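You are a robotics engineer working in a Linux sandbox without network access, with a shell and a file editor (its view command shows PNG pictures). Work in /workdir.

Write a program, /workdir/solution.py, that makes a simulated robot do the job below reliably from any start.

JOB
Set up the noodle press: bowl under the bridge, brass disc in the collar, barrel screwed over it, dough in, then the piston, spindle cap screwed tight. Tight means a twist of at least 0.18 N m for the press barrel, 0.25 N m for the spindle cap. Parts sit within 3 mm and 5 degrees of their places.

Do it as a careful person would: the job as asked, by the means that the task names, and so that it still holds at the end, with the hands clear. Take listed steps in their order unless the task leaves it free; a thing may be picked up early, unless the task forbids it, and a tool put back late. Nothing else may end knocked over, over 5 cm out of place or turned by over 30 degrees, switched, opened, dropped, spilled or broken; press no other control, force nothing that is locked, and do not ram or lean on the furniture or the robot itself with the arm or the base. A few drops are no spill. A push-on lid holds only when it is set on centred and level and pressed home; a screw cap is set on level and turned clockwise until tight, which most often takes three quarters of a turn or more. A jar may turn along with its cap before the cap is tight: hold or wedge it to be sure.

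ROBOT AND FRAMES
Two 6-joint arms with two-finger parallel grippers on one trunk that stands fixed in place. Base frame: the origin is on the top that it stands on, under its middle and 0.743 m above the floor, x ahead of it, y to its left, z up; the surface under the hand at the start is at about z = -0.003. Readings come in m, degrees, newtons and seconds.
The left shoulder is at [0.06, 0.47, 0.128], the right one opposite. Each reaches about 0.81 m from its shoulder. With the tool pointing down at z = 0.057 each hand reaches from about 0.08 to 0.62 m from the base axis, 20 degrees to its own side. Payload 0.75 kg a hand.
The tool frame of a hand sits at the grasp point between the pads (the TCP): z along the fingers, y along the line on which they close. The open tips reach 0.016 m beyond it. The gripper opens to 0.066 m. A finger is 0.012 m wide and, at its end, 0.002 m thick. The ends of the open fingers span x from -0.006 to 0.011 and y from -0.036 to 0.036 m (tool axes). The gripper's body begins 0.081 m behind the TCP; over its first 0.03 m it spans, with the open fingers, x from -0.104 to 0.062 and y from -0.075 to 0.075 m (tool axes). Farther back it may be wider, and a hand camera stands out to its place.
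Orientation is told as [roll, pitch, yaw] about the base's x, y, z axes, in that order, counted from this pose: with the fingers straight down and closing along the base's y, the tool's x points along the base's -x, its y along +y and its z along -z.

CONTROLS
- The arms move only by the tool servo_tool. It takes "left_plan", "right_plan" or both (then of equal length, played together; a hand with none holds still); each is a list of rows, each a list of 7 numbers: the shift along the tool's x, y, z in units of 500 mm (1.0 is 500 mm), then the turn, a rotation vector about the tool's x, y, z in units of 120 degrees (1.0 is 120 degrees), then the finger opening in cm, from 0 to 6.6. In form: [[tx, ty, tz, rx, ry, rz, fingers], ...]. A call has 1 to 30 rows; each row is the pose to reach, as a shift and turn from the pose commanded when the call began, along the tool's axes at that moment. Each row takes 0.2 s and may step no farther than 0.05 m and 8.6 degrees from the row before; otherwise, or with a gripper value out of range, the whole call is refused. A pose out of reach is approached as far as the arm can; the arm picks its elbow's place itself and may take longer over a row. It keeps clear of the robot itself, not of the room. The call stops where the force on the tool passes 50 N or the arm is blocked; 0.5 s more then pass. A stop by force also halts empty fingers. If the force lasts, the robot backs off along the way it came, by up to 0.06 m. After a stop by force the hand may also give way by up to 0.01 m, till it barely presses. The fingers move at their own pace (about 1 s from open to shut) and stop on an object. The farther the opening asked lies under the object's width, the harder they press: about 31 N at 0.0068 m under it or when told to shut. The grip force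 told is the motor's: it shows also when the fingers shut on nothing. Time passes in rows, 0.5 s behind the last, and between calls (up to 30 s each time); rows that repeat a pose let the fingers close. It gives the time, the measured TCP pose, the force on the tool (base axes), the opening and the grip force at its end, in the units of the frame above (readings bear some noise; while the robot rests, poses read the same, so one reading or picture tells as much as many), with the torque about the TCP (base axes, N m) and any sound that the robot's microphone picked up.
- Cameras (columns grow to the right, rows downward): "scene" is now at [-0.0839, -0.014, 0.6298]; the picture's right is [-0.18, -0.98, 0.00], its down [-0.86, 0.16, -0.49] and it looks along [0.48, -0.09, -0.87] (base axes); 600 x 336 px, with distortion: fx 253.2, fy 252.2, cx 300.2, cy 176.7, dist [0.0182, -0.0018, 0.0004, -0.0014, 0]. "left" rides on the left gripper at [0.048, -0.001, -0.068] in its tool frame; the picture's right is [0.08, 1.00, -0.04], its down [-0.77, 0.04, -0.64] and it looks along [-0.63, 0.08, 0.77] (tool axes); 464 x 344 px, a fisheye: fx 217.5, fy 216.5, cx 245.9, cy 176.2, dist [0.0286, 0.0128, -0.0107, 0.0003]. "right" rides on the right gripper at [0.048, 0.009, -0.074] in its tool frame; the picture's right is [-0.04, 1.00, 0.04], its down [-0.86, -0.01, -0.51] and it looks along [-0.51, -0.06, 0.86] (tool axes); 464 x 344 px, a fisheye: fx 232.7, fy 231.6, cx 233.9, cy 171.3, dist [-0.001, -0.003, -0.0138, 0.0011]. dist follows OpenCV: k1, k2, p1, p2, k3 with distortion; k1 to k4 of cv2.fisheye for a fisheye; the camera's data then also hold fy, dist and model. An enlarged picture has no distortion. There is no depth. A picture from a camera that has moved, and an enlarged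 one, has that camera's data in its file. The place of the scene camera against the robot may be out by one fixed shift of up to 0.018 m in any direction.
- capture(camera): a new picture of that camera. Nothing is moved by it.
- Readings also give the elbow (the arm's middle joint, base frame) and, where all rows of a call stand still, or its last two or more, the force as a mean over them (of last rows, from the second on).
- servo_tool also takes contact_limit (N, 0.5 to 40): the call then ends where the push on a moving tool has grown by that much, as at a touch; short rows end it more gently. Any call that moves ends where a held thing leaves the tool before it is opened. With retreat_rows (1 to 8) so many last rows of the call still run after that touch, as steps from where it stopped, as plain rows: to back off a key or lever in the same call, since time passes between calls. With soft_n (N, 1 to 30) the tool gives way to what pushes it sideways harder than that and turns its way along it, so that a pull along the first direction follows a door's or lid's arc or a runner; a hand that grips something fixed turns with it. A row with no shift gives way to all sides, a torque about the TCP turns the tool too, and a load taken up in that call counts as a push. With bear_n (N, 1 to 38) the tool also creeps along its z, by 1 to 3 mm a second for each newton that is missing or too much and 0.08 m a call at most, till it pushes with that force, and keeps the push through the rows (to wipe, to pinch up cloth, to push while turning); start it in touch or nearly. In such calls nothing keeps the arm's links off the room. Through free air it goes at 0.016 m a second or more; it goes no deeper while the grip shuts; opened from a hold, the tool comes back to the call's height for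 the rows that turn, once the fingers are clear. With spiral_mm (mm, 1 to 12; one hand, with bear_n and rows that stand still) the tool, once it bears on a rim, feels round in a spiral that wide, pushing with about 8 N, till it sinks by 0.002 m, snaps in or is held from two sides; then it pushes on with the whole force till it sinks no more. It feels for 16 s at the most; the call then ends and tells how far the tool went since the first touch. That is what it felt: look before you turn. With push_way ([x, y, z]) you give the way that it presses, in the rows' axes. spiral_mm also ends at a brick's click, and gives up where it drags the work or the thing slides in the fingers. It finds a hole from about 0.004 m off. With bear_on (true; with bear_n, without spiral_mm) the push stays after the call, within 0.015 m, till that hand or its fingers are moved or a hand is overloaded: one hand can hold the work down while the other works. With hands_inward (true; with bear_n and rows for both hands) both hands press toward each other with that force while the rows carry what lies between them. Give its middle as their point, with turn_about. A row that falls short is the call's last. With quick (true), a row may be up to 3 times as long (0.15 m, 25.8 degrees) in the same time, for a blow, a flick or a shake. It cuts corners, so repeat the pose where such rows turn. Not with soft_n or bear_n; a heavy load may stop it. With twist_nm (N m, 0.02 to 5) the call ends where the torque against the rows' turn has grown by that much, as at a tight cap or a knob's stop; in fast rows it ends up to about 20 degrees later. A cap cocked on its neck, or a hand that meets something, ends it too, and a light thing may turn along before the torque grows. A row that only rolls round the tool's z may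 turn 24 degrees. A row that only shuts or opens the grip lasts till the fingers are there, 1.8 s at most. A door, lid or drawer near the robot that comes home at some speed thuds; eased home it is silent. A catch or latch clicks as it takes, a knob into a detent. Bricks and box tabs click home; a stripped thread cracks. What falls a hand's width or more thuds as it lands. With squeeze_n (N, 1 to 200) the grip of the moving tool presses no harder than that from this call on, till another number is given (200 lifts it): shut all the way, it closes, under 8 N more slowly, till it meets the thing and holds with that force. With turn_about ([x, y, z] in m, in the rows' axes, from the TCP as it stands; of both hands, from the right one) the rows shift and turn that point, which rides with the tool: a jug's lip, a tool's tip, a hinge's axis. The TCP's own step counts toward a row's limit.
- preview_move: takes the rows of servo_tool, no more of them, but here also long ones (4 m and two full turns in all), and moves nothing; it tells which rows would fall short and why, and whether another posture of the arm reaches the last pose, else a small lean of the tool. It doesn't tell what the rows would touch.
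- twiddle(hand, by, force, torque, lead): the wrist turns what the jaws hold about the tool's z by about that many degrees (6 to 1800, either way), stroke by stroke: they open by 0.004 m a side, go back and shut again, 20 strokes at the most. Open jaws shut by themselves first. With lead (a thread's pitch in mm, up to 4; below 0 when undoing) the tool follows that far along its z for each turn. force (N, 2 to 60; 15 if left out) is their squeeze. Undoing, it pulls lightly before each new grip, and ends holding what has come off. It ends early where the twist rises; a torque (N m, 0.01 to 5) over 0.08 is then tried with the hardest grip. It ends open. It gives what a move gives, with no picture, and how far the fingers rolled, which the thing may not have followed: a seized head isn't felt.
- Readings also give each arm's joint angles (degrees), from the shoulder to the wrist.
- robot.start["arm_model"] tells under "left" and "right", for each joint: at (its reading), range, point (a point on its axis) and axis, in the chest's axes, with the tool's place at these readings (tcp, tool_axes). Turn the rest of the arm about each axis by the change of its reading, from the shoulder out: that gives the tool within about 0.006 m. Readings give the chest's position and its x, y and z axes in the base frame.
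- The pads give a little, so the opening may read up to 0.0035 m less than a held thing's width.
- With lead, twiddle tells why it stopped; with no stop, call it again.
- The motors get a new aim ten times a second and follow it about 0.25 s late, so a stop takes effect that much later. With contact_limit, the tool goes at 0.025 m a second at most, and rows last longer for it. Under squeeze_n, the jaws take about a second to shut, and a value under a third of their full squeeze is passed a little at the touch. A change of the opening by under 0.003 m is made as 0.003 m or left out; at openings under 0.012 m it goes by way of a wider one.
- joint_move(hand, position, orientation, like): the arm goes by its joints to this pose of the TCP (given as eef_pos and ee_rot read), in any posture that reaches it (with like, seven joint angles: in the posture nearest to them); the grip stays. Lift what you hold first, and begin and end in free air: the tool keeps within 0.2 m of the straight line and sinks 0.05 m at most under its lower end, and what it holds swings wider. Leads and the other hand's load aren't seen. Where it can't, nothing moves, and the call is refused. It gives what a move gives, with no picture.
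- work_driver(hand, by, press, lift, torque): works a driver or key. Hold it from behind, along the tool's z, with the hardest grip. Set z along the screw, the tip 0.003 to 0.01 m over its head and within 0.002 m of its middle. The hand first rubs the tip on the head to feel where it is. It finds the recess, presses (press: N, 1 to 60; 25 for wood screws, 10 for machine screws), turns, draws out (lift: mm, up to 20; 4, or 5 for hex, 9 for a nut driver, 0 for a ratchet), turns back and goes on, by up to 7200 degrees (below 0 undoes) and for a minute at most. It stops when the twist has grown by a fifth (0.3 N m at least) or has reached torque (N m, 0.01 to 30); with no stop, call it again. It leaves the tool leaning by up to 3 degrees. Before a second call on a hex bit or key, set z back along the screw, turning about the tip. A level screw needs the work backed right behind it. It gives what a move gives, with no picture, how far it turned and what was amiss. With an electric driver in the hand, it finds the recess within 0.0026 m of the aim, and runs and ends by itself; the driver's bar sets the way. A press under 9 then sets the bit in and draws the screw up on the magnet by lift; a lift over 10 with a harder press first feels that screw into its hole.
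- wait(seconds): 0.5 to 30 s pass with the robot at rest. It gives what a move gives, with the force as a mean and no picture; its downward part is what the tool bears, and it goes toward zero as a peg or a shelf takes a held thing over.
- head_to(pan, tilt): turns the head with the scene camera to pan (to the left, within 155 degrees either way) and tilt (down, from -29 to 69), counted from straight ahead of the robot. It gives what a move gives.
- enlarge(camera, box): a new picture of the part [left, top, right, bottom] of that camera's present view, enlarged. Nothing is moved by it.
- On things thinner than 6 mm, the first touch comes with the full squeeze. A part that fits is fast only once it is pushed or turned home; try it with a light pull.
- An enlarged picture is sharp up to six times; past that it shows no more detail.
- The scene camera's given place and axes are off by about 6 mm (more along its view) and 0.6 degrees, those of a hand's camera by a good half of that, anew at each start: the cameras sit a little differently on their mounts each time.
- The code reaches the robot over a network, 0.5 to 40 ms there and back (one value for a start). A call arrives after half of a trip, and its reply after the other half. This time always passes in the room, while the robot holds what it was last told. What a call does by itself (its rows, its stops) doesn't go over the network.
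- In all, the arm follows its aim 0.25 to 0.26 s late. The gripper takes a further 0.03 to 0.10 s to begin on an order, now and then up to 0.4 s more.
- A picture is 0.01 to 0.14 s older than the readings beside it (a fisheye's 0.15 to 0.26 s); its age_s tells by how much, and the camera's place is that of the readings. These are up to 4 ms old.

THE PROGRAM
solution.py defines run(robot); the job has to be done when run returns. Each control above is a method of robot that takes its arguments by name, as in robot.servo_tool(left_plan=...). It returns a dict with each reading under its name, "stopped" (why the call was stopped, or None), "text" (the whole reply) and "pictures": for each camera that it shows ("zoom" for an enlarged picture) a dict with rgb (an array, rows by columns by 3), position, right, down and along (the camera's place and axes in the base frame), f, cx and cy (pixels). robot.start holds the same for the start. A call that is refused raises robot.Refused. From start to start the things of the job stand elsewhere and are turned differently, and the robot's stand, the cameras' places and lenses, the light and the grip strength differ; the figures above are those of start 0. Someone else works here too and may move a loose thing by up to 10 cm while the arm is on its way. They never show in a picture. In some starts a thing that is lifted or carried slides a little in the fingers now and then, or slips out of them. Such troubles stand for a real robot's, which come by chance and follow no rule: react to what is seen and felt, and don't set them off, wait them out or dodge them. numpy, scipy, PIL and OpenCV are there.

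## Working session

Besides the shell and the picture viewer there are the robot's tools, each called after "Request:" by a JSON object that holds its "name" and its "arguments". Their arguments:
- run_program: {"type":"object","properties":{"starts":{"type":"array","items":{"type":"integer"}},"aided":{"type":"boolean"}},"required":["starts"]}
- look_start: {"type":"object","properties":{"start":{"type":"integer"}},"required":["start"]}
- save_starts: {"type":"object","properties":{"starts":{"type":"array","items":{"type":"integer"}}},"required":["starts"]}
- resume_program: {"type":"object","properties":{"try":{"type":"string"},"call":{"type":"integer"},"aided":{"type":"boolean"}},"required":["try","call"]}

Start 0 reads:
time: 0.0
left_eef_pos: [0.3279, 0.1304, 0.2744]
left_ee_rot: [0.7, 0.5, -0.3]
left_contact_force: [-0.9, 0.8, 0.3]
left_ft_torque: [0.02, 0.01, -0.02]
left_width: 0.0661
left_grip_force: 0.0
left_joint angles: [51.7, 17.3, 0.0, 57.8, 0.0, 105.9, 51.4]
left_elbow: [0.1502, 0.355, 0.3969]
right_eef_pos: [0.3248, -0.1363, 0.2229]
right_ee_rot: [-0.8, 0.6, 0.3]
right_contact_force: [-0.9, 0.1, -0.6]
right_ft_torque: [0.0, -0.01, 0.01]
right_width: 0.0661
right_grip_force: 0.0
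right_joint angles: [51.6, 13.9, 0.0, 72.7, 0.0, 94.4, 51.2]
right_elbow: [0.1411, -0.368, 0.4051]
chest position: [-0.0001, 0.0002, 0.1281]
chest axes: [[1.0, -0.0002, 0.0], [0.0002, 1.0, 0.0], [0.0, 0.0, 1.0]]
head pan, tilt: [-10.4, 60.8]
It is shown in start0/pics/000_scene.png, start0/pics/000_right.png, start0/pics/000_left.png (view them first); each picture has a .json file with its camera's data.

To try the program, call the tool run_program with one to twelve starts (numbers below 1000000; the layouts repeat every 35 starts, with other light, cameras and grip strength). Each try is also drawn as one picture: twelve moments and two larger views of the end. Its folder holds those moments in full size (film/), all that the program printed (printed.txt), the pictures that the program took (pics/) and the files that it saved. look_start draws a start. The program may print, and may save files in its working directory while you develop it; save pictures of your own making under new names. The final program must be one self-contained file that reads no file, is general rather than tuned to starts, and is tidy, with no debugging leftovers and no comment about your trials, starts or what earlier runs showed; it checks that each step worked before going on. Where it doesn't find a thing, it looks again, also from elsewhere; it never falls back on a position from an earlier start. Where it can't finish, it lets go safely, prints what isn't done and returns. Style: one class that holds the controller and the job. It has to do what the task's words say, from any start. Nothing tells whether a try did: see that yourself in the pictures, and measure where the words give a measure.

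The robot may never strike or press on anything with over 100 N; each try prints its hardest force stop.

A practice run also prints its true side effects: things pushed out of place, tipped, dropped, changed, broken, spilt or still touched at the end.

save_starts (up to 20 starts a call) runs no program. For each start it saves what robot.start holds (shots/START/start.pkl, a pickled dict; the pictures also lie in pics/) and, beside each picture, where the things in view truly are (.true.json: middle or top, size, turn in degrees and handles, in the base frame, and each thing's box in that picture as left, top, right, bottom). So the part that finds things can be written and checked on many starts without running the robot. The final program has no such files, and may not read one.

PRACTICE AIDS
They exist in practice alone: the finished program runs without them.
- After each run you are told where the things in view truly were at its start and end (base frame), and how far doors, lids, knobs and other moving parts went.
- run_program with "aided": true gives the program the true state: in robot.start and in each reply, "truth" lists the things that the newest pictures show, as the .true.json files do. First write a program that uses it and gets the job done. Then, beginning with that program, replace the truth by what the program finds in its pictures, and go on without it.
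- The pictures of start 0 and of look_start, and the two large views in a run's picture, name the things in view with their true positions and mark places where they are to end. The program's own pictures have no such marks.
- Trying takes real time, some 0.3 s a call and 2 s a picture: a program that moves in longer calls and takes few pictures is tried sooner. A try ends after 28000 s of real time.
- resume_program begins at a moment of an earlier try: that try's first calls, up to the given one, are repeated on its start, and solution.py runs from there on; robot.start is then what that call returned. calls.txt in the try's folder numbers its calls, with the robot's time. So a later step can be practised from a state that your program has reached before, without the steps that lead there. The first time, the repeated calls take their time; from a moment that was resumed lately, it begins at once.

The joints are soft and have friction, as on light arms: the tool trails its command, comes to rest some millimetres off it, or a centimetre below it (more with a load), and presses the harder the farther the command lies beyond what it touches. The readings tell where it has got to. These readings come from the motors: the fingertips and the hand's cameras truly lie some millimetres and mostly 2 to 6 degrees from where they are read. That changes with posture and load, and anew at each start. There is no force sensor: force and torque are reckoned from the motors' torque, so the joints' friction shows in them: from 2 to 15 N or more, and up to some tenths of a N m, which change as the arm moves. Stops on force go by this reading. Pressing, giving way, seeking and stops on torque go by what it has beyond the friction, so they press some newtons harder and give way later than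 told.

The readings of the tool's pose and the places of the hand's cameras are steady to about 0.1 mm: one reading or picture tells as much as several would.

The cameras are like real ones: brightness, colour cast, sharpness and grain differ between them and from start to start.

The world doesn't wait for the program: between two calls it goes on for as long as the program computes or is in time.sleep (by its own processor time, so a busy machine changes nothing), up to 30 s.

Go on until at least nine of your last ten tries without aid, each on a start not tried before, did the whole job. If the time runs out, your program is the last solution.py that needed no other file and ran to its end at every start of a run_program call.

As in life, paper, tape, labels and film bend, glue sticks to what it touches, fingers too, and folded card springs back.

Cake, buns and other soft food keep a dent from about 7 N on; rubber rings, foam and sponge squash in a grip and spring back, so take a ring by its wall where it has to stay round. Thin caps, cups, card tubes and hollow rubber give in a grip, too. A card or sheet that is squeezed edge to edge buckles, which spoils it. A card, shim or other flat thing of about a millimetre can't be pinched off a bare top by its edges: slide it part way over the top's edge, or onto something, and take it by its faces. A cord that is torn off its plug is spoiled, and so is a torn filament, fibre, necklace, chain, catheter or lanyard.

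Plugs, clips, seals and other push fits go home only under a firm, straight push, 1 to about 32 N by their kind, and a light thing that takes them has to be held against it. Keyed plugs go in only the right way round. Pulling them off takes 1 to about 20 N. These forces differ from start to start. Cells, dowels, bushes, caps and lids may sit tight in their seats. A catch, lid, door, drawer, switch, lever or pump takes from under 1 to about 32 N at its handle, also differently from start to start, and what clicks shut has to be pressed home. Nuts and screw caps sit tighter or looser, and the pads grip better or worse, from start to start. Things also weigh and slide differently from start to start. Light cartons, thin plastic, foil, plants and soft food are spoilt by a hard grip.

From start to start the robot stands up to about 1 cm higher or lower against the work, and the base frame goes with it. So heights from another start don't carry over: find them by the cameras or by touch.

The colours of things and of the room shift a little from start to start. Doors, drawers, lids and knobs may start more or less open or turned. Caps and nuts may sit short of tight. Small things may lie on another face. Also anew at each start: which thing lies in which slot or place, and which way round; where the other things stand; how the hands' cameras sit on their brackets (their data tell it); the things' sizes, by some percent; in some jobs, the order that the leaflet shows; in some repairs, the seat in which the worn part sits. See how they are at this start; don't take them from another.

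```bash
cd /workdir; ls -laR . | head -50; cat start0/pics/*.json; nproc; python3 --version; python3 -c "import cv2, scipy, numpy; print(cv2.__version__, scipy.__version__, numpy.__version__)"; pip list 2>/dev/null
```

```text
.:
total 16
drwxr-xr-x  4 agent agent 4096 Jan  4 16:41 .
drwxr-xr-x 22 root  root  4096 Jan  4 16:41 ..
drwxr-xr-x  2 agent agent 4096 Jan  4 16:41 pics
drwxr-xr-x  3 agent agent 4096 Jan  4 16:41 start0

./pics:
total 8
drwxr-xr-x 2 agent agent 4096 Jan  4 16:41 .
drwxr-xr-x 4 agent agent 4096 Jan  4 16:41 ..

./start0:
total 12
drwxr-xr-x 3 agent agent 4096 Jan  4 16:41 .
drwxr-xr-x 4 agent agent 4096 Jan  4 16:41 ..
drwxr-xr-x 2 agent agent 4096 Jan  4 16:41 pics

./start0/pics:
total 720
drwxr-xr-x 2 agent agent   4096 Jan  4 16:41 .
drwxr-xr-x 3 agent agent   4096 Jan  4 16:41 ..
-rw-r--r-- 1 agent agent    274 Jan  1  1970 000_left.json
-rw-r--r-- 1 agent agent 199175 Jan  1  1970 000_left.png
-rw-r--r-- 1 agent agent    273 Jan  1  1970 000_right.json
-rw-r--r-- 1 agent agent 189365 Jan  1  1970 000_right.png
-rw-r--r-- 1 agent agent    279 Jan  1  1970 000_scene.json
-rw-r--r-- 1 agent agent 323320 Jan  1  1970 000_scene.png
{"position": [0.2813, 0.1294, 0.3439], "right": [-0.0725, 0.9962, 0.0503], "down": [0.7767, 0.0247, 0.6294], "along": [0.6256, 0.0846, -0.7755], "f": 217.5, "cx": 245.9, "cy": 176.2, "fy": 216.5, "dist": [0.0286, 0.0128, -0.0107, 0.0003], "model": "fisheye", "age_s": 0.243}{"position": [0.2774, -0.127, 0.2981], "right": [0.0315, 0.9978, -0.0583], "down": [0.8625, 0.0024, 0.506], "along": [0.505, -0.0661, -0.8605], "f": 232.7, "cx": 233.9, "cy": 171.3, "fy": 231.6, "dist": [-0.001, -0.003, -0.0138, 0.0011], "model": "fisheye", "age_s": 0.239}{"position": [-0.0839, -0.014, 0.6298], "right": [-0.1816, -0.9834, 0.0], "down":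 [-0.8581, 0.1584, -0.4884], "along": [0.4803, -0.0887, -0.8726], "f": 253.2, "cx": 300.2, "cy": 176.7, "fy": 252.2, "dist": [0.0182, -0.0018, 0.0004, -0.0014, 0], "model": "radial", "age_s": 0.095}2
Python 3.13.15
4.12.0 1.16.1 2.3.5
```

View /workdir/start0/pics/000_scene.png

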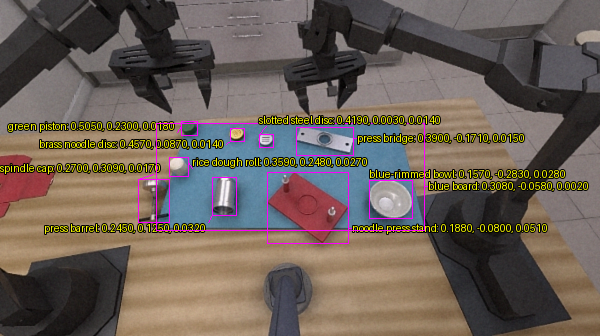

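View /workdir/start0/pics/000_right.png

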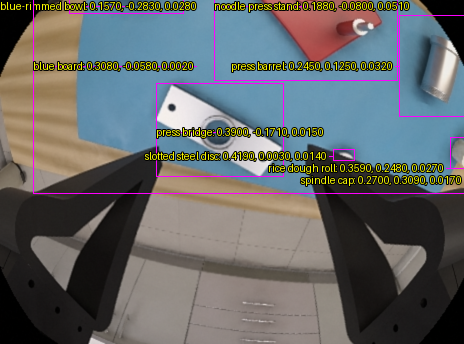

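View /workdir/start0/pics/000_left.png

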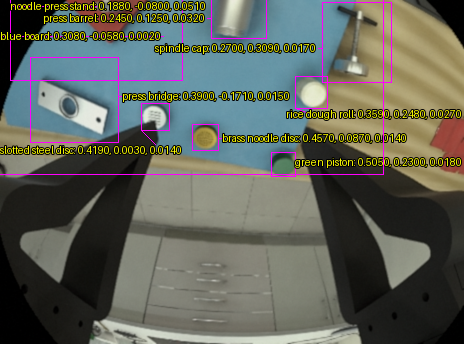

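Request:
{"name": "save_starts", "arguments": {"starts": [0,1,2,3,4,5,6,7,8,9,10,11,12,13,14,15,16,17,18,19]}}

```text
shots/0: start.pkl, pics/000_scene.true.json, pics/000_right.true.json, pics/000_left.true.json
shots/1: start.pkl, pics/000_scene.true.json, pics/000_right.true.json, pics/000_left.true.json
shots/2: start.pkl, pics/000_scene.true.json, pics/000_right.true.json, pics/000_left.true.json
shots/3: start.pkl, pics/000_scene.true.json, pics/000_right.true.json, pics/000_left.true.json
start 4: the simulator could not run this start; take another
shots/5: start.pkl, pics/000_scene.true.json, pics/000_right.true.json, pics/000_left.true.json
shots/6: start.pkl, pics/000_scene.true.json, pics/000_right.true.json, pics/000_left.true.json
shots/7: start.pkl, pics/000_scene.true.json, pics/000_right.true.json, pics/000_left.true.json
shots/8: start.pkl, pics/000_scene.true.json, pics/000_right.true.json, pics/000_left.true.json
shots/9: start.pkl, pics/000_scene.true.json, pics/000_right.true.json, pics/000_left.true.json
shots/10: start.pkl, pics/000_scene.true.json, pics/000_right.true.json, pics/000_left.true.json
shots/11: start.pkl, pics/000_scene.true.json, pics/000_right.true.json, pics/000_left.true.json
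shots/12: start.pkl, pics/000_scene.true.json, pics/000_right.true.json, pics/000_left.true.json
shots/13: start.pkl, pics/000_scene.true.json, pics/000_right.true.json, pics/000_left.true.json
shots/14: start.pkl, pics/000_scene.true.json, pics/000_right.true.json, pics/000_left.true.json
shots/15: start.pkl, pics/000_scene.true.json, pics/000_right.true.json, pics/000_left.true.json
shots/16: start.pkl, pics/000_scene.true.json, pics/000_right.true.json, pics/000_left.true.json
shots/17: start.pkl, pics/000_scene.true.json, pics/000_right.true.json, pics/000_left.true.json
shots/18: start.pkl, pics/000_scene.true.json, pics/000_right.true.json, pics/000_left.true.json
shots/19: start.pkl, pics/000_scene.true.json, pics/000_right.true.json, pics/000_left.true.json
```

Request:
{"name": "look_start", "arguments": {"start": 1}}

```text
time: 0.0
left_eef_pos: [0.2956, 0.1936, 0.2763]
left_ee_rot: [0.7, 0.5, -0.2]
left_contact_force: [0.0, -0.6, -0.6]
left_ft_torque: [0.0, 0.0, 0.01]
left_width: 0.0659
left_grip_force: 0.0
left_joint angles: [49.6, 2.1, 0.0, 78.2, 0.0, 100.5, 49.3]
left_elbow: [0.106, 0.4161, 0.4262]
right_eef_pos: [0.2877, -0.0233, 0.2211]
right_ee_rot: [-0.9, 0.3, 0.2]
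right_contact_force: [-0.4, -0.4, -0.5]
right_ft_torque: [0.02, -0.04, -0.01]
right_width: 0.0659
right_grip_force: 0.0
right_joint angles: [63.0, 33.2, 0.0, 42.4, -0.1, 105.4, 62.7]
right_elbow: [0.1569, -0.2789, 0.3461]
chest position: [0.0002, 0.0001, 0.128]
chest axes: [[1.0, 0.0, 0.0], [0.0, 1.0, 0.0], [0.0, 0.0, 1.0]]
head pan, tilt: [18.4, 62.7]
pictures: runs/002_start1/pics/000_scene.png, runs/002_start1/pics/000_right.png, runs/002_start1/pics/000_left.png
```

```bash
cd /workdir; ls; ls shots shots/0 shots/0/pics; cat shots/0/pics/*scene.true.json; free -g; which gcc g++ cc
```

```text
pics
runs
shots
start0
shots:
0
1
10
11
12
13
14
15
16
17
18
19
2
3
5
6
7
8
9

shots/0:
pics
start.pkl

shots/0/pics:
000_left.json
000_left.png
000_left.true.json
000_right.json
000_right.png
000_right.true.json
000_scene.json
000_scene.png
000_scene.true.json
{"time_s": 0.0, "things": [{"name": "noodle press stand", "centre": [0.188, -0.08, 0.051], "size": [0.177, 0.115, 0.088], "yaw": 43.0, "tilt": 0, "foot_top_z": [0.007, 0.094], "box": [267, 172, 348, 243]}, {"name": "blue-rimmed bowl", "centre": [0.157, -0.283, 0.028], "size": [0.102, 0.1, 0.042], "yaw": 125.0, "tilt": 0, "foot_top_z": [0.007, 0.049], "box": [369, 180, 412, 218]}, {"name": "press bridge", "centre": [0.39, -0.171, 0.015], "size": [0.164, 0.054, 0.017], "yaw": 63.0, "tilt": 0, "foot_top_z": [0.007, 0.024], "box": [296, 127, 353, 155]}, {"name": "brass noodle disc", "centre": [0.457, 0.087, 0.014], "size": [0.042, 0.042, 0.014], "yaw": -85.0, "tilt": 0, "foot_top_z": [0.007, 0.021], "box": [230, 128, 244, 141]}, {"name": "rice dough roll", "centre": [0.359, 0.248, 0.027], "size": [0.039, 0.039, 0.041], "yaw": 150.0, "tilt": 0, "foot_top_z": [0.007, 0.048], "box": [169, 157, 188, 176]}, {"name": "green piston",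 "centre": [0.505, 0.23, 0.018], "size": [0.042, 0.042, 0.022], "yaw": 15.0, "tilt": 0, "foot_top_z": [0.007, 0.029], "box": [181, 121, 197, 135]}, {"name": "press barrel", "centre": [0.245, 0.125, 0.032], "size": [0.055, 0.054, 0.084], "yaw": 83.0, "tilt": 93, "foot_top_z": [0.004, 0.061], "box": [212, 177, 236, 215]}, {"name": "spindle cap", "centre": [0.27, 0.309, 0.017], "size": [0.078, 0.055, 0.101], "yaw": -94.0, "tilt": 101, "foot_top_z": [-0.027, 0.061], "box": [138, 179, 169, 222]}, {"name": "blue board", "centre": [0.308, -0.058, 0.002], "size": [0.672, 0.346, 0.01], "yaw": 80.0, "tilt": 0, "foot_top_z": [-0.003, 0.007], "box": [156, 123, 424, 230]}, {"name": "slotted steel disc", "centre": [0.419, 0.003, 0.014], "size": [0.042, 0.042, 0.014], "yaw": 80.0, "tilt": 0, "foot_top_z": [0.007, 0.021], "box": [259, 134, 273, 147]}]}               total        used        free      shared  buff/cache   available
Mem:               3           0           3           0           0           3
Swap:              0           0           0which: no gcc in (/usr/local/sbin:/usr/local/bin:/usr/sbin:/usr/bin:/sbin:/bin)
which: no g++ in (/usr/local/sbin:/usr/local/bin:/usr/sbin:/usr/bin:/sbin:/bin)
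which: no cc in (/usr/local/sbin:/usr/local/bin:/usr/sbin:/usr/bin:/sbin:/bin)
```

Request:
{"name": "save_starts", "arguments": {"starts": [20,21,22,23,24,25,26,27,28,29,30,31,32,33,34,39]}}

```text
shots/20: start.pkl, pics/000_scene.true.json, pics/000_right.true.json, pics/000_left.true.json
shots/21: start.pkl, pics/000_scene.true.json, pics/000_right.true.json, pics/000_left.true.json
shots/22: start.pkl, pics/000_scene.true.json, pics/000_right.true.json, pics/000_left.true.json
shots/23: start.pkl, pics/000_scene.true.json, pics/000_right.true.json, pics/000_left.true.json
shots/24: start.pkl, pics/000_scene.true.json, pics/000_right.true.json, pics/000_left.true.json
shots/25: start.pkl, pics/000_scene.true.json, pics/000_right.true.json, pics/000_left.true.json
start 26: the simulator could not run this start; take another
shots/27: start.pkl, pics/000_scene.true.json, pics/000_right.true.json, pics/000_left.true.json
shots/28: start.pkl, pics/000_scene.true.json, pics/000_right.true.json, pics/000_left.true.json
shots/29: start.pkl, pics/000_scene.true.json, pics/000_right.true.json, pics/000_left.true.json
shots/30: start.pkl, pics/000_scene.true.json, pics/000_right.true.json, pics/000_left.true.json
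shots/31: start.pkl, pics/000_scene.true.json, pics/000_right.true.json, pics/000_left.true.json
shots/32: start.pkl, pics/000_scene.true.json, pics/000_right.true.json, pics/000_left.true.json
shots/33: start.pkl, pics/000_scene.true.json, pics/000_right.true.json, pics/000_left.true.json
shots/34: start.pkl, pics/000_scene.true.json, pics/000_right.true.json, pics/000_left.true.json
shots/39: start.pkl, pics/000_scene.true.json, pics/000_right.true.json, pics/000_left.true.json
```

```bash
cd /workdir; python3 -c "
import pickle, numpy as np, pprint
d=pickle.load(open('shots/0/start.pkl','rb'))
for k,v in d.items():
    if k=='pictures':
        for c,p in v.items(): print(c,{a:(b.shape if a=='rgb' else b) for a,b in p.items()})
    else: print(k, ':', v)
"
python3 -c "
import json,glob
for s in range(20):
    try: t=json.load(open(f'shots/{s}/pics/000_scene.true.json'))
    except: continue
    print('--',s)
    for o in t['things']:
        print('   ',o['name'].ljust(20),o['centre'],o['size'],o['yaw'],o['tilt'],o['foot_top_z'], {k:v for k,v in o.items() if k not in ('name','centre','size','yaw','tilt','foot_top_z','box')} or '')
" | head -120
```

```text
stopped : None
text : time: 0.0
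left_eef_pos: [0.3279, 0.1304, 0.2744]
left_ee_rot: [0.7, 0.5, -0.3]
left_contact_force: [-0.9, 0.8, 0.3]
left_ft_torque: [0.02, 0.01, -0.02]
left_width: 0.0661
left_grip_force: 0.0
left_joint angles: [51.7, 17.3, 0.0, 57.8, 0.0, 105.9, 51.4]
left_elbow: [0.1502, 0.355, 0.3969]
right_eef_pos: [0.3248, -0.1363, 0.2229]
right_ee_rot: [-0.8, 0.6, 0.3]
right_contact_force: [-0.9, 0.1, -0.6]
right_ft_torque: [0.0, -0.01, 0.01]
right_width: 0.0661
right_grip_force: 0.0
right_joint angles: [51.6, 13.9, 0.0, 72.7, 0.0, 94.4, 51.2]
right_elbow: [0.1411, -0.368, 0.4051]
chest position: [-0.0001, 0.0002, 0.1281]
chest axes: [[1.0, -0.0002, 0.0], [0.0002, 1.0, 0.0], [0.0, 0.0, 1.0]]
head pan, tilt: [-10.4, 60.8]
time : 0.0
left_eef_pos : [0.3279, 0.1304, 0.2744]
left_ee_rot : [0.7, 0.5, -0.3]
left_contact_force : [-0.9, 0.8, 0.3]
left_ft_torque : [0.02, 0.01, -0.02]
left_width : 0.0661
left_grip_force : 0.0
left_joint angles : [51.7, 17.3, 0.0, 57.8, 0.0, 105.9, 51.4]
left_elbow : [0.1502, 0.355, 0.3969]
right_eef_pos : [0.3248, -0.1363, 0.2229]
right_ee_rot : [-0.8, 0.6, 0.3]
right_contact_force : [-0.9, 0.1, -0.6]
right_ft_torque : [0.0, -0.01, 0.01]
right_width : 0.0661
right_grip_force : 0.0
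right_joint angles : [51.6, 13.9, 0.0, 72.7, 0.0, 94.4, 51.2]
right_elbow : [0.1411, -0.368, 0.4051]
chest position : [-0.0001, 0.0002, 0.1281]
chest axes : [[1.0, -0.0002, 0.0], [0.0002, 1.0, 0.0], [0.0, 0.0, 1.0]]
head pan, tilt : [-10.4, 60.8]
scene {'position': array([-0.0839, -0.014 ,  0.6298]), 'right': array([-0.1816, -0.9834,  0.    ]), 'down': array([-0.8581,  0.1584, -0.4884]), 'along': array([ 0.4803, -0.0887, -0.8726]), 'f': 253.2, 'cx': 300.2, 'cy': 176.7, 'fy': 252.2, 'dist': array([ 0.0182, -0.0018,  0.0004, -0.0014,  0.    ]), 'model': 'radial', 'age_s': 0.095, 'rgb': (336, 600, 3)}
right {'position': array([ 0.2774, -0.127 ,  0.2981]), 'right': array([ 0.0315,  0.9978, -0.0583]), 'down': array([0.8625, 0.0024, 0.506 ]), 'along': array([ 0.505 , -0.0661, -0.8605]), 'f': 232.7, 'cx': 233.9, 'cy': 171.3, 'fy': 231.6, 'dist': array([-0.001 , -0.003 , -0.0138,  0.0011]), 'model': 'fisheye', 'age_s': 0.239, 'rgb': (344, 464, 3)}
left {'position': array([0.2813, 0.1294, 0.3439]), 'right': array([-0.0725,  0.9962,  0.0503]), 'down': array([0.7767, 0.0247, 0.6294]), 'along': array([ 0.6256,  0.0846, -0.7755]), 'f': 217.5, 'cx': 245.9, 'cy': 176.2, 'fy': 216.5, 'dist': array([ 0.0286,  0.0128, -0.0107,  0.0003]), 'model': 'fisheye', 'age_s': 0.243, 'rgb': (344, 464, 3)}
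arm_model : {'left': {'at': [51.73, 17.27, 0.0, 57.77, 0.02, 105.87, 51.4], 'range': [[-175.0, 175.0], [-104.0, 70.0], [0.0, 0.0], [2.0, 178.0], [-175.0, 175.0], [-105.0, 126.0], [-175.0, 175.0]], 'point': [[0.06, 0.47, -0.048], [0.06, 0.47, 0.0], [0.06, 0.47, 0.0], [0.1504, 0.3554, 0.2688], [0.2701, 0.2038, 0.3205], [0.3299, 0.1279, 0.3463], [0.3289, 0.1292, 0.2416]], 'axis': [[0.0, 0.0, -1.0], [0.7851, 0.6194, 0.0], [0.0, 0.0, 0.0], [0.7851, 0.6194, 0.0], [-0.5984, 0.7584, -0.2582], [0.7851, 0.6193, -0.0003], [0.01, -0.0121, 0.9999]], 'slides': [False, False, False, False, False, False, False], 'tcp': [0.328, 0.1303, 0.1466], 'tool_axes': [[-0.9999, 0.005, 0.0093], [0.0051, 0.9999, 0.0121], [-0.0092, 0.0121, -0.9999]]}, 'right': {'at': [51.58, 13.94, 0.0, 72.66, 0.04, 94.42, 51.24], 'range': [[-175.0, 175.0], [-104.0, 70.0], [0.0, 0.0], [2.0, 178.0], [-175.0, 175.0], [-105.0, 126.0], [-175.0, 175.0]], 'point': [[0.06, -0.47, -0.048], [0.06, -0.47, 0.0], [0.06, -0.47, 0.0], [0.1408, -0.3681, 0.2769], [0.2649, -0.2117, 0.2887], [0.3269, -0.1335, 0.2947], [0.3257, -0.1349, 0.1899]], 'axis': [[0.0, 0.0, 1.0], [-0.7834, 0.6215, 0.0], [0.0, 0.0, 0.0], [-0.7834, 0.6215, 0.0], [0.6204, 0.7821, 0.0594], [-0.7835, 0.6214, 0.0008], [-0.0116, -0.0134, -0.9998]], 'slides': [False, False, False, False, False, False, False], 'tcp': [0.3247, -0.1361, 0.095], 'tool_axes': [[-0.9999, -0.0051, 0.0108], [-0.0053, 0.9999, -0.0133], [-0.0108, -0.0134, -0.9999]]}}
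-- 0
    noodle press stand   [0.188, -0.08, 0.051] [0.177, 0.115, 0.088] 43.0 0 [0.007, 0.094] 
    blue-rimmed bowl     [0.157, -0.283, 0.028] [0.102, 0.1, 0.042] 125.0 0 [0.007, 0.049] 
    press bridge         [0.39, -0.171, 0.015] [0.164, 0.054, 0.017] 63.0 0 [0.007, 0.024] 
    brass noodle disc    [0.457, 0.087, 0.014] [0.042, 0.042, 0.014] -85.0 0 [0.007, 0.021] 
    rice dough roll      [0.359, 0.248, 0.027] [0.039, 0.039, 0.041] 150.0 0 [0.007, 0.048] 
    green piston         [0.505, 0.23, 0.018] [0.042, 0.042, 0.022] 15.0 0 [0.007, 0.029] 
    press barrel         [0.245, 0.125, 0.032] [0.055, 0.054, 0.084] 83.0 93 [0.004, 0.061] 
    spindle cap          [0.27, 0.309, 0.017] [0.078, 0.055, 0.101] -94.0 101 [-0.027, 0.061] 
    blue board           [0.308, -0.058, 0.002] [0.672, 0.346, 0.01] 80.0 0 [-0.003, 0.007] 
    slotted steel disc   [0.419, 0.003, 0.014] [0.042, 0.042, 0.014] 80.0 0 [0.007, 0.021] 
-- 1
    noodle press stand   [0.252, 0.051, 0.05] [0.178, 0.116, 0.088] 90.0 0 [0.006, 0.094] 
    blue-rimmed bowl     [0.144, -0.114, 0.027] [0.103, 0.1, 0.042] -72.0 0 [0.006, 0.048] 
    press bridge         [0.382, -0.127, 0.015] [0.165, 0.054, 0.017] -159.0 0 [0.006, 0.023] 
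    brass noodle disc    [0.474, 0.186, 0.013] [0.042, 0.042, 0.014] -21.0 0 [0.006, 0.02] 
    rice dough roll      [0.453, 0.009, 0.027] [0.039, 0.039, 0.041] 37.0 0 [0.006, 0.047] 
    green piston         [0.155, 0.186, 0.017] [0.043, 0.043, 0.022] 126.0 0 [0.006, 0.029] 
    press barrel         [0.288, 0.449, 0.022] [0.055, 0.054, 0.084] -86.0 93 [-0.007, 0.051] 
    spindle cap          [0.141, 0.312, 0.02] [0.079, 0.055, 0.101] -92.0 110 [-0.027, 0.068] 
    blue board           [0.304, 0.063, 0.001] [0.705, 0.347, 0.01] 84.0 0 [-0.004, 0.006] 
    slotted steel disc   [0.412, 0.135, 0.013] [0.042, 0.042, 0.014] 84.0 0 [0.006, 0.02] 
-- 2
    noodle press stand   [0.359, -0.098, 0.048] [0.178, 0.116, 0.088] 177.0 0 [0.004, 0.091] 
    blue-rimmed bowl     [0.229, -0.357, 0.025] [0.103, 0.1, 0.042] -51.0 0 [0.004, 0.046] 
    press bridge         [0.15, -0.147, 0.01] [0.164, 0.054, 0.017] 110.0 8 [-0.006, 0.026] 
    brass noodle disc    [0.491, 0.198, 0.011] [0.042, 0.042, 0.014] -119.0 0 [0.004, 0.018] 
    rice dough roll      [0.485, 0.053, 0.024] [0.039, 0.039, 0.041] -120.0 0 [0.004, 0.045] 
    green piston         [0.365, 0.087, 0.015] [0.042, 0.042, 0.022] -86.0 0 [0.004, 0.026] 
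    press barrel         [0.312, 0.033, 0.029] [0.055, 0.054, 0.084] 35.0 93 [0.0, 0.058] 
    spindle cap          [0.367, 0.31, 0.014] [0.078, 0.055, 0.101] -85.0 102 [-0.03, 0.057] 
    slotted steel disc   [0.427, 0.035, 0.011] [0.042, 0.042, 0.014] 92.0 0 [0.004, 0.018] 
    blue board           [0.332, -0.047, -0.001] [0.673, 0.339, 0.01] 92.0 0 [-0.006, 0.004] 
-- 3
    noodle press stand   [0.219, -0.016, 0.053] [0.185, 0.121, 0.092] -10.0 1 [0.005, 0.101] 
    blue-rimmed bowl     [0.242, -0.18, 0.03] [0.107, 0.105, 0.044] 63.0 0 [0.009, 0.052] 
    press bridge         [0.458, -0.165, 0.017] [0.172, 0.057, 0.018] 110.0 0 [0.009, 0.026] 
    brass noodle disc    [0.491, 0.184, 0.016] [0.044, 0.044, 0.015] 107.0 0 [0.009, 0.023] 
    rice dough roll      [0.385, 0.179, 0.03] [0.041, 0.041, 0.043] -36.0 0 [0.009, 0.051] 
    green piston         [0.484, 0.317, 0.02] [0.044, 0.044, 0.023] 151.0 0 [0.009, 0.032] 
    press barrel         [0.388, -0.065, 0.035] [0.058, 0.056, 0.088] 109.0 93 [0.005, 0.065] 
    spindle cap          [0.229, 0.32, 0.024] [0.082, 0.058, 0.105] 171.0 109 [-0.026, 0.073] 
    slotted steel disc   [0.447, 0.086, 0.016] [0.044, 0.044, 0.015] 91.0 0 [0.009, 0.023] 
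    blue board           [0.355, 0.002, 0.004] [0.696, 0.329, 0.009] 91.0 0 [-0.001, 0.009] 
-- 5
    noodle press stand   [0.175, -0.034, 0.055] [0.188, 0.122, 0.093] 97.0 0 [0.009, 0.102] 
    blue-rimmed bowl     [0.16, -0.322, 0.031] [0.109, 0.106, 0.044] 76.0 0 [0.009, 0.053] 
    press bridge         [0.425, -0.256, 0.018] [0.174, 0.057, 0.018] 76.0 0 [0.009, 0.027] 
    brass noodle disc    [0.348, 0.124, 0.016] [0.044, 0.044, 0.015] 108.0 0 [0.009, 0.024] 
    rice dough roll      [0.373, 0.343, 0.021] [0.041, 0.041, 0.043] 176.0 0 [-0.001, 0.043] 
    green piston         [0.468, -0.021, 0.021] [0.045, 0.045, 0.024] -101.0 0 [0.009, 0.032] 
    press barrel         [0.19, 0.232, 0.036] [0.058, 0.057, 0.089] 179.0 93 [0.005, 0.066] 
    spindle cap          [0.52, 0.201, 0.024] [0.083, 0.058, 0.107] -28.0 97 [-0.022, 0.07] 
    blue board           [0.319, -0.048, 0.004] [0.673, 0.34, 0.009] 84.0 0 [-0.001, 0.009] 
    slotted steel disc   [0.424, 0.02, 0.016] [0.044, 0.044, 0.015] 84.0 0 [0.009, 0.024] 
-- 6
    noodle press stand   [0.254, 0.194, 0.051] [0.188, 0.123, 0.093] -2.0 1 [0.003, 0.098] 
    blue-rimmed bowl     [0.253, -0.062, 0.027] [0.109, 0.106, 0.044] -152.0 0 [0.005, 0.049] 
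    press bridge         [0.421, -0.187, 0.014] [0.174, 0.057, 0.018] 105.0 0 [0.005, 0.023] 
    brass noodle disc    [0.18, -0.164, 0.013] [0.044, 0.044, 0.015] 119.0 0 [0.005, 0.02] 
    rice dough roll      [0.419, 0.154, 0.027] [0.042, 0.042, 0.044] -145.0 0 [0.005, 0.049] 
    green piston         [0.498, 0.233, 0.017] [0.045, 0.045, 0.024] 128.0 0 [0.005, 0.029] 
    press barrel         [0.292, 0.431, 0.023] [0.058, 0.057, 0.089] 76.0 93 [-0.018, 0.065] 
    spindle cap          [0.452, 0.336, 0.021] [0.083, 0.058, 0.107] -176.0 109 [-0.028, 0.069] 
    blue board           [0.34, -0.026, 0.0] [0.709, 0.327, 0.01] 88.0 0 [-0.004, 0.005] 
    slotted steel disc   [0.437, 0.054, 0.013] [0.044, 0.044, 0.015] 88.0 0 [0.005, 0.02] 
-- 7
    noodle press stand   [0.208, -0.126, 0.052] [0.178, 0.116, 0.088] -29.0 0 [0.008, 0.096] 
    blue-rimmed bowl     [0.24, -0.324, 0.029] [0.103, 0.101, 0.042] 129.0 0 [0.008, 0.05] 
    press bridge         [0.417, -0.126, 0.016] [0.165, 0.054, 0.017] -63.0 0 [0.008, 0.025] 
    brass noodle disc    [0.287, 0.181, 0.015] [0.042, 0.042, 0.014] 119.0 0 [0.008, 0.022] 
    rice dough roll      [0.224, 0.359, 0.019] [0.039, 0.039, 0.041] -76.0 0 [-0.001, 0.04] 
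    green piston         [0.448, 0.049, 0.019] [0.043, 0.043, 0.023] -147.0 0 [0.008, 0.031] 
    press barrel         [0.312, 0.299, 0.024] [0.055, 0.054, 0.085] 98.0 93 [-0.004, 0.053] 
    spindle cap          [0.276, 0.069, 0.027] [0.079, 0.055, 0.101] -118.0 103 [-0.012, 0.066] 
    slotted steel disc   [0.392, 0.022, 0.015] [0.042, 0.042, 0.014] 97.0 0 [0.008, 0.022] 
    blue board           [0.307, -0.07, 0.003] [0.686, 0.337, 0.009] 97.0 0 [-0.001, 0.008] 
-- 8
    noodle press stand   [0.165, -0.035, 0.049] [0.179, 0.117, 0.089] -86.0 0 [0.005, 0.094] 
    blue-rimmed bowl     [0.13, -0.265, 0.026] [0.104, 0.101, 0.042] -102.0 0 [0.005, 0.047] 
    press bridge         [0.318, -0.219, 0.014] [0.166, 0.055, 0.017] 73.0 0 [0.005, 0.022] 
    brass noodle disc    [0.448, -0.006, 0.012] [0.042, 0.042, 0.014] -120.0 0 [0.005, 0.019] 
    rice dough roll      [0.285, 0.186, 0.026] [0.04, 0.04, 0.041] -52.0 0 [0.005, 0.047] 
    green piston         [0.119, 0.106, 0.016] [0.043, 0.043, 0.023] -148.0 0 [0.005, 0.028] 
    press barrel         [0.408, 0.206, 0.031] [0.056, 0.054, 0.085] 158.0 93 [0.002, 0.06] 
    spindle cap          [0.274, 0.42, 0.017] [0.079, 0.056, 0.102] -164.0 106 [-0.029, 0.062] 
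    slotted steel disc   [0.381, 0.108, 0.012] [0.042, 0.042, 0.014] 90.0 0 [0.005, 0.019] 
    blue board           [0.283, 0.028, 0.0] [0.673, 0.344, 0.01] 90.0 0 [-0.005, 0.005] 
-- 9
    noodle press stand   [0.154, 0.053, 0.046] [0.186, 0.121, 0.092] -86.0 6 [-0.007, 0.099] 
    blue-rimmed bowl     [0.214, -0.22, 0.025] [0.107, 0.105, 0.044] -171.0 0 [0.003, 0.047] 
    press bridge         [0.441, -0.109, 0.012] [0.172, 0.057, 0.018] 172.0 0 [0.003, 0.021] 
    brass noodle disc    [0.526, 0.309, 0.01] [0.044, 0.044, 0.015] 151.0 0 [0.003, 0.018] 
    rice dough roll      [0.36, 0.182, 0.025] [0.041, 0.041, 0.043] 108.0 0 [0.003, 0.046] 
    green piston         [0.472, 0.221, 0.015] [0.044, 0.044, 0.023] 161.0 0 [0.003, 0.026] 
    press barrel         [0.331, -0.018, 0.03] [0.058, 0.056, 0.088] -102.0 93 [0.0, 0.06] 
    spindle cap          [0.289, 0.371, 0.018] [0.082, 0.058, 0.105] 33.0 97 [-0.018, 0.053] 
    blue board           [0.333, 0.031, -0.002] [0.675, 0.328, 0.01] 82.0 0 [-0.006, 0.003] 
    slotted steel disc   [0.437, 0.097, 0.01] [0.044, 0.044, 0.015] 82.0 0 [0.003, 0.018] 
-- 10
    noodle press stand   [0.25, -0.055, 0.051] [0.181, 0.118, 0.089] 35.0 0 [0.007, 0.096] 
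    blue-rimmed bowl     [0.18, -0.256, 0.028] [0.105, 0.102, 0.043] -129.0 0 [0.007, 0.049] 
    press bridge         [0.474, -0.238, 0.015] [0.167, 0.055, 0.017] 73.0 0 [0.007, 0.024] 
    brass noodle disc    [0.501, 0.065, 0.014] [0.043, 0.043, 0.014] 137.0 0 [0.007, 0.021] 
    rice dough roll      [0.3, 0.254, 0.027] [0.04, 0.04, 0.042] 168.0 0 [0.007, 0.048] 
    green piston         [0.394, -0.053, 0.018] [0.043, 0.043, 0.023] -49.0 0 [0.007, 0.029] 
    press barrel         [0.38, 0.125, 0.032] [0.056, 0.055, 0.086] 6.0 93 [0.003, 0.062] 
    spindle cap          [0.213, 0.187, 0.026] [0.08, 0.056, 0.103] -23.0 103 [-0.014, 0.065] 
    blue board           [0.336, -0.083, 0.002] [0.716, 0.335, 0.009] 89.0 0 [-0.003, 0.007] 
    slotted steel disc   [0.433, 0.0, 0.014] [0.043, 0.043, 0.014] 89.0 0 [0.007, 0.021] 
-- 11
    noodle press stand   [0.319, 0.045, 0.047] [0.176, 0.115, 0.087] -97.0 0 [0.003, 0.09] 
    blue-rimmed bowl     [0.218, -0.216, 0.024] [0.102, 0.099, 0.041] -124.0 0 [0.003, 0.045] 
    press bridge         [0.441, -0.249, 0.012] [0.163, 0.054, 0.017] -103.0 0 [0.003, 0.02] 
    brass noodle disc    [0.437, -0.094, 0.01] [0.042, 0.042, 0.014] -91.0 0 [0.003, 0.017] 
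    rice dough roll      [0.307, 0.334, 0.014] [0.039, 0.039, 0.041] 16.0 0 [-0.006, 0.034] 
    green piston         [0.504, 0.017, 0.015] [0.042, 0.042, 0.022] 153.0 0 [0.003, 0.026] 
    press barrel         [0.192, 0.103, 0.028] [0.055, 0.053, 0.083] -134.0 93 [0.0, 0.057] 
    spindle cap          [0.399, 0.313, 0.017] [0.078, 0.055, 0.1] 3.0 97 [-0.016, 0.05] 
    blue board           [0.335, -0.035, -0.001] [0.682, 0.339, 0.01] 87.0 0 [-0.006, 0.003] Traceback (most recent call last):
  File "<string>", line 8, in <module>
    print('   ',o['name'].ljust(20),o['centre'],o['size'],o['yaw'],o['tilt'],o['foot_top_z'], {k:v for k,v in o.items() if k not in ('name','centre','size','yaw','tilt','foot_top_z','box')} or '')
                                                ~^^^^^^^^
KeyError: 'size'
```

View /workdir/runs/002_start1/pics/000_scene.png

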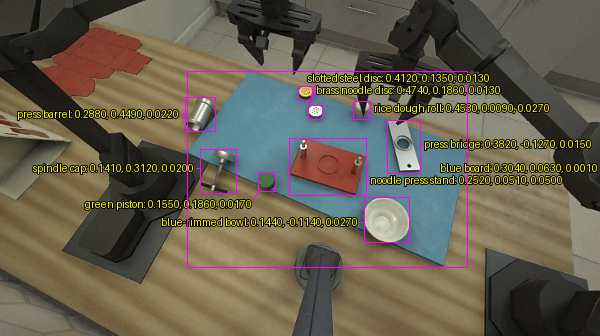

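```bash
cd /workdir; mkdir -p dev view; cat > dev/mont.py <<'E'
import sys, cv2, numpy as np
def mont(files, out, cols=3, scale=1.0, labels=None):
    ims=[cv2.imread(f) if isinstance(f,str) else f for f in files]
    ims=[cv2.resize(i,None,fx=scale,fy=scale,interpolation=cv2.INTER_CUBIC if scale>1 else cv2.INTER_AREA) for i in ims]
    h=max(i.shape[0] for i in ims); w=max(i.shape[1] for i in ims)
    rows=(len(ims)+cols-1)//cols
    M=np.zeros((rows*h,cols*w,3),np.uint8)
    for k,i in enumerate(ims):
        i=i.copy()
        l=labels[k] if labels else (files[k].split('/')[-1] if isinstance(files[k],str) else str(k))
        cv2.putText(i,str(l),(4,14),0,0.5,(0,255,255),1,cv2.LINE_AA)
        M[k//cols*h:k//cols*h+i.shape[0],k%cols*w:k%cols*w+i.shape[1]]=i
    cv2.imwrite(out,M)
if __name__=='__main__':
    mont(sys.argv[4:],sys.argv[1],int(sys.argv[2]),float(sys.argv[3]))
E
python3 -c "
import sys; sys.path.insert(0,'dev')
from mont import *
import os
S=sorted(int(s) for s in os.listdir('shots'))
mont([f'shots/{s}/pics/000_scene.png' for s in S[:12]],'view/a.png',3,1,S[:12])
mont([f'shots/{s}/pics/000_scene.png' for s in S[12:24]],'view/b.png',3,1,S[12:24])
mont([f'shots/{s}/pics/000_scene.png' for s in S[24:]],'view/c.png',3,1,S[24:])
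import json,collections
R=collections.defaultdict(list)
for s in S:
    t=json.load(open(f'shots/{s}/pics/000_scene.true.json'))
    for o in t['things']:
        if 'size' not in o: print(s,o); continue
        R[o['name']].append(o['centre']+o['size']+[o['tilt'],s])
np.set_printoptions(suppress=True,linewidth=200)
for k,v in R.items():
    v=np.array(v); print(k,len(v)); print('  ',v.min(0)); print('  ',v.max(0)); print('  tilts',dict((int(a[-1]),int(a[-2])) for a in v if a[-2]>1 and k not in('spindle cap',) and a[-2]!=93))
print([int(a[-2]) for a in R['spindle cap']])
"
```

```text
13 {'name': 'red gift box left inner wall', 'centre': [0.467, 0.707, -0.002], 'handles': [[0.464, 0.686, -0.002]], 'moves': 'turns', 'axis': [-0.99, 0.12, 0.0], 'pivot': [0.47, 0.736, -0.002], 'now': -0.0, 'shut_open': [90.0, 0.0], 'box': [128, 66, 158, 88]}
noodle press stand 34
   [ 0.154 -0.208  0.045  0.176  0.115  0.087  0.     0.   ]
   [ 0.447  0.194  0.056  0.189  0.124  0.094  6.    39.   ]
  tilts {9: 6, 14: 2}
blue-rimmed bowl 34
   [ 0.119 -0.379  0.014  0.102  0.099  0.041  0.     0.   ]
   [ 0.299 -0.062  0.032  0.11   0.107  0.045  0.    39.   ]
  tilts {}
press bridge 34
   [ 0.15  -0.369  0.009  0.163  0.054  0.017  0.     0.   ]
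   [ 0.474  0.002  0.019  0.175  0.058  0.018  8.    39.   ]
  tilts {2: 8}
brass noodle disc 34
   [ 0.154 -0.324  0.001  0.042  0.042  0.014  0.     0.   ]
   [ 0.536  0.348  0.017  0.045  0.045  0.015 21.    39.   ]
  tilts {39: 21}
rice dough roll 34
   [ 0.092 -0.204  0.014  0.039  0.039  0.041  0.     0.   ]
   [ 0.533  0.374  0.032  0.042  0.042  0.044 90.    39.   ]
  tilts {13: 90, 31: 90}
green piston 34
   [ 0.117 -0.106  0.007  0.042  0.042  0.022  0.     0.   ]
   [ 0.505  0.317  0.022  0.045  0.045  0.024 15.    39.   ]
  tilts {15: 15}
press barrel 34
   [ 0.102 -0.065  0.02   0.055  0.053  0.083 84.     0.   ]
   [  0.508   0.449   0.036   0.059   0.057   0.09  100.     39.   ]
  tilts {14: 94, 16: 84, 21: 100, 29: 92, 30: 100, 31: 92, 32: 100, 34: 92, 39: 100}
spindle cap 34
   [ 0.093  0.034  0.012  0.078  0.055  0.1   95.     0.   ]
   [  0.52    0.43    0.03    0.084   0.059   0.108 110.     39.   ]
  tilts {}
blue board 34
   [ 0.279 -0.128 -0.005  0.668  0.324  0.009  0.     0.   ]
   [ 0.367  0.063  0.005  0.719  0.348  0.01   0.    39.   ]
  tilts {}
slotted steel disc 34
   [ 0.379 -0.041  0.007  0.042  0.042  0.014  0.     0.   ]
   [ 0.459  0.135  0.017  0.045  0.045  0.015  0.    39.   ]
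  tilts {}
[101, 110, 102, 109, 97, 109, 103, 106, 97, 103, 97, 106, 95, 102, 102, 97, 103, 103, 103, 103, 97, 103, 108, 109, 103, 109, 103, 103, 109, 108, 103, 97, 108, 103]
```

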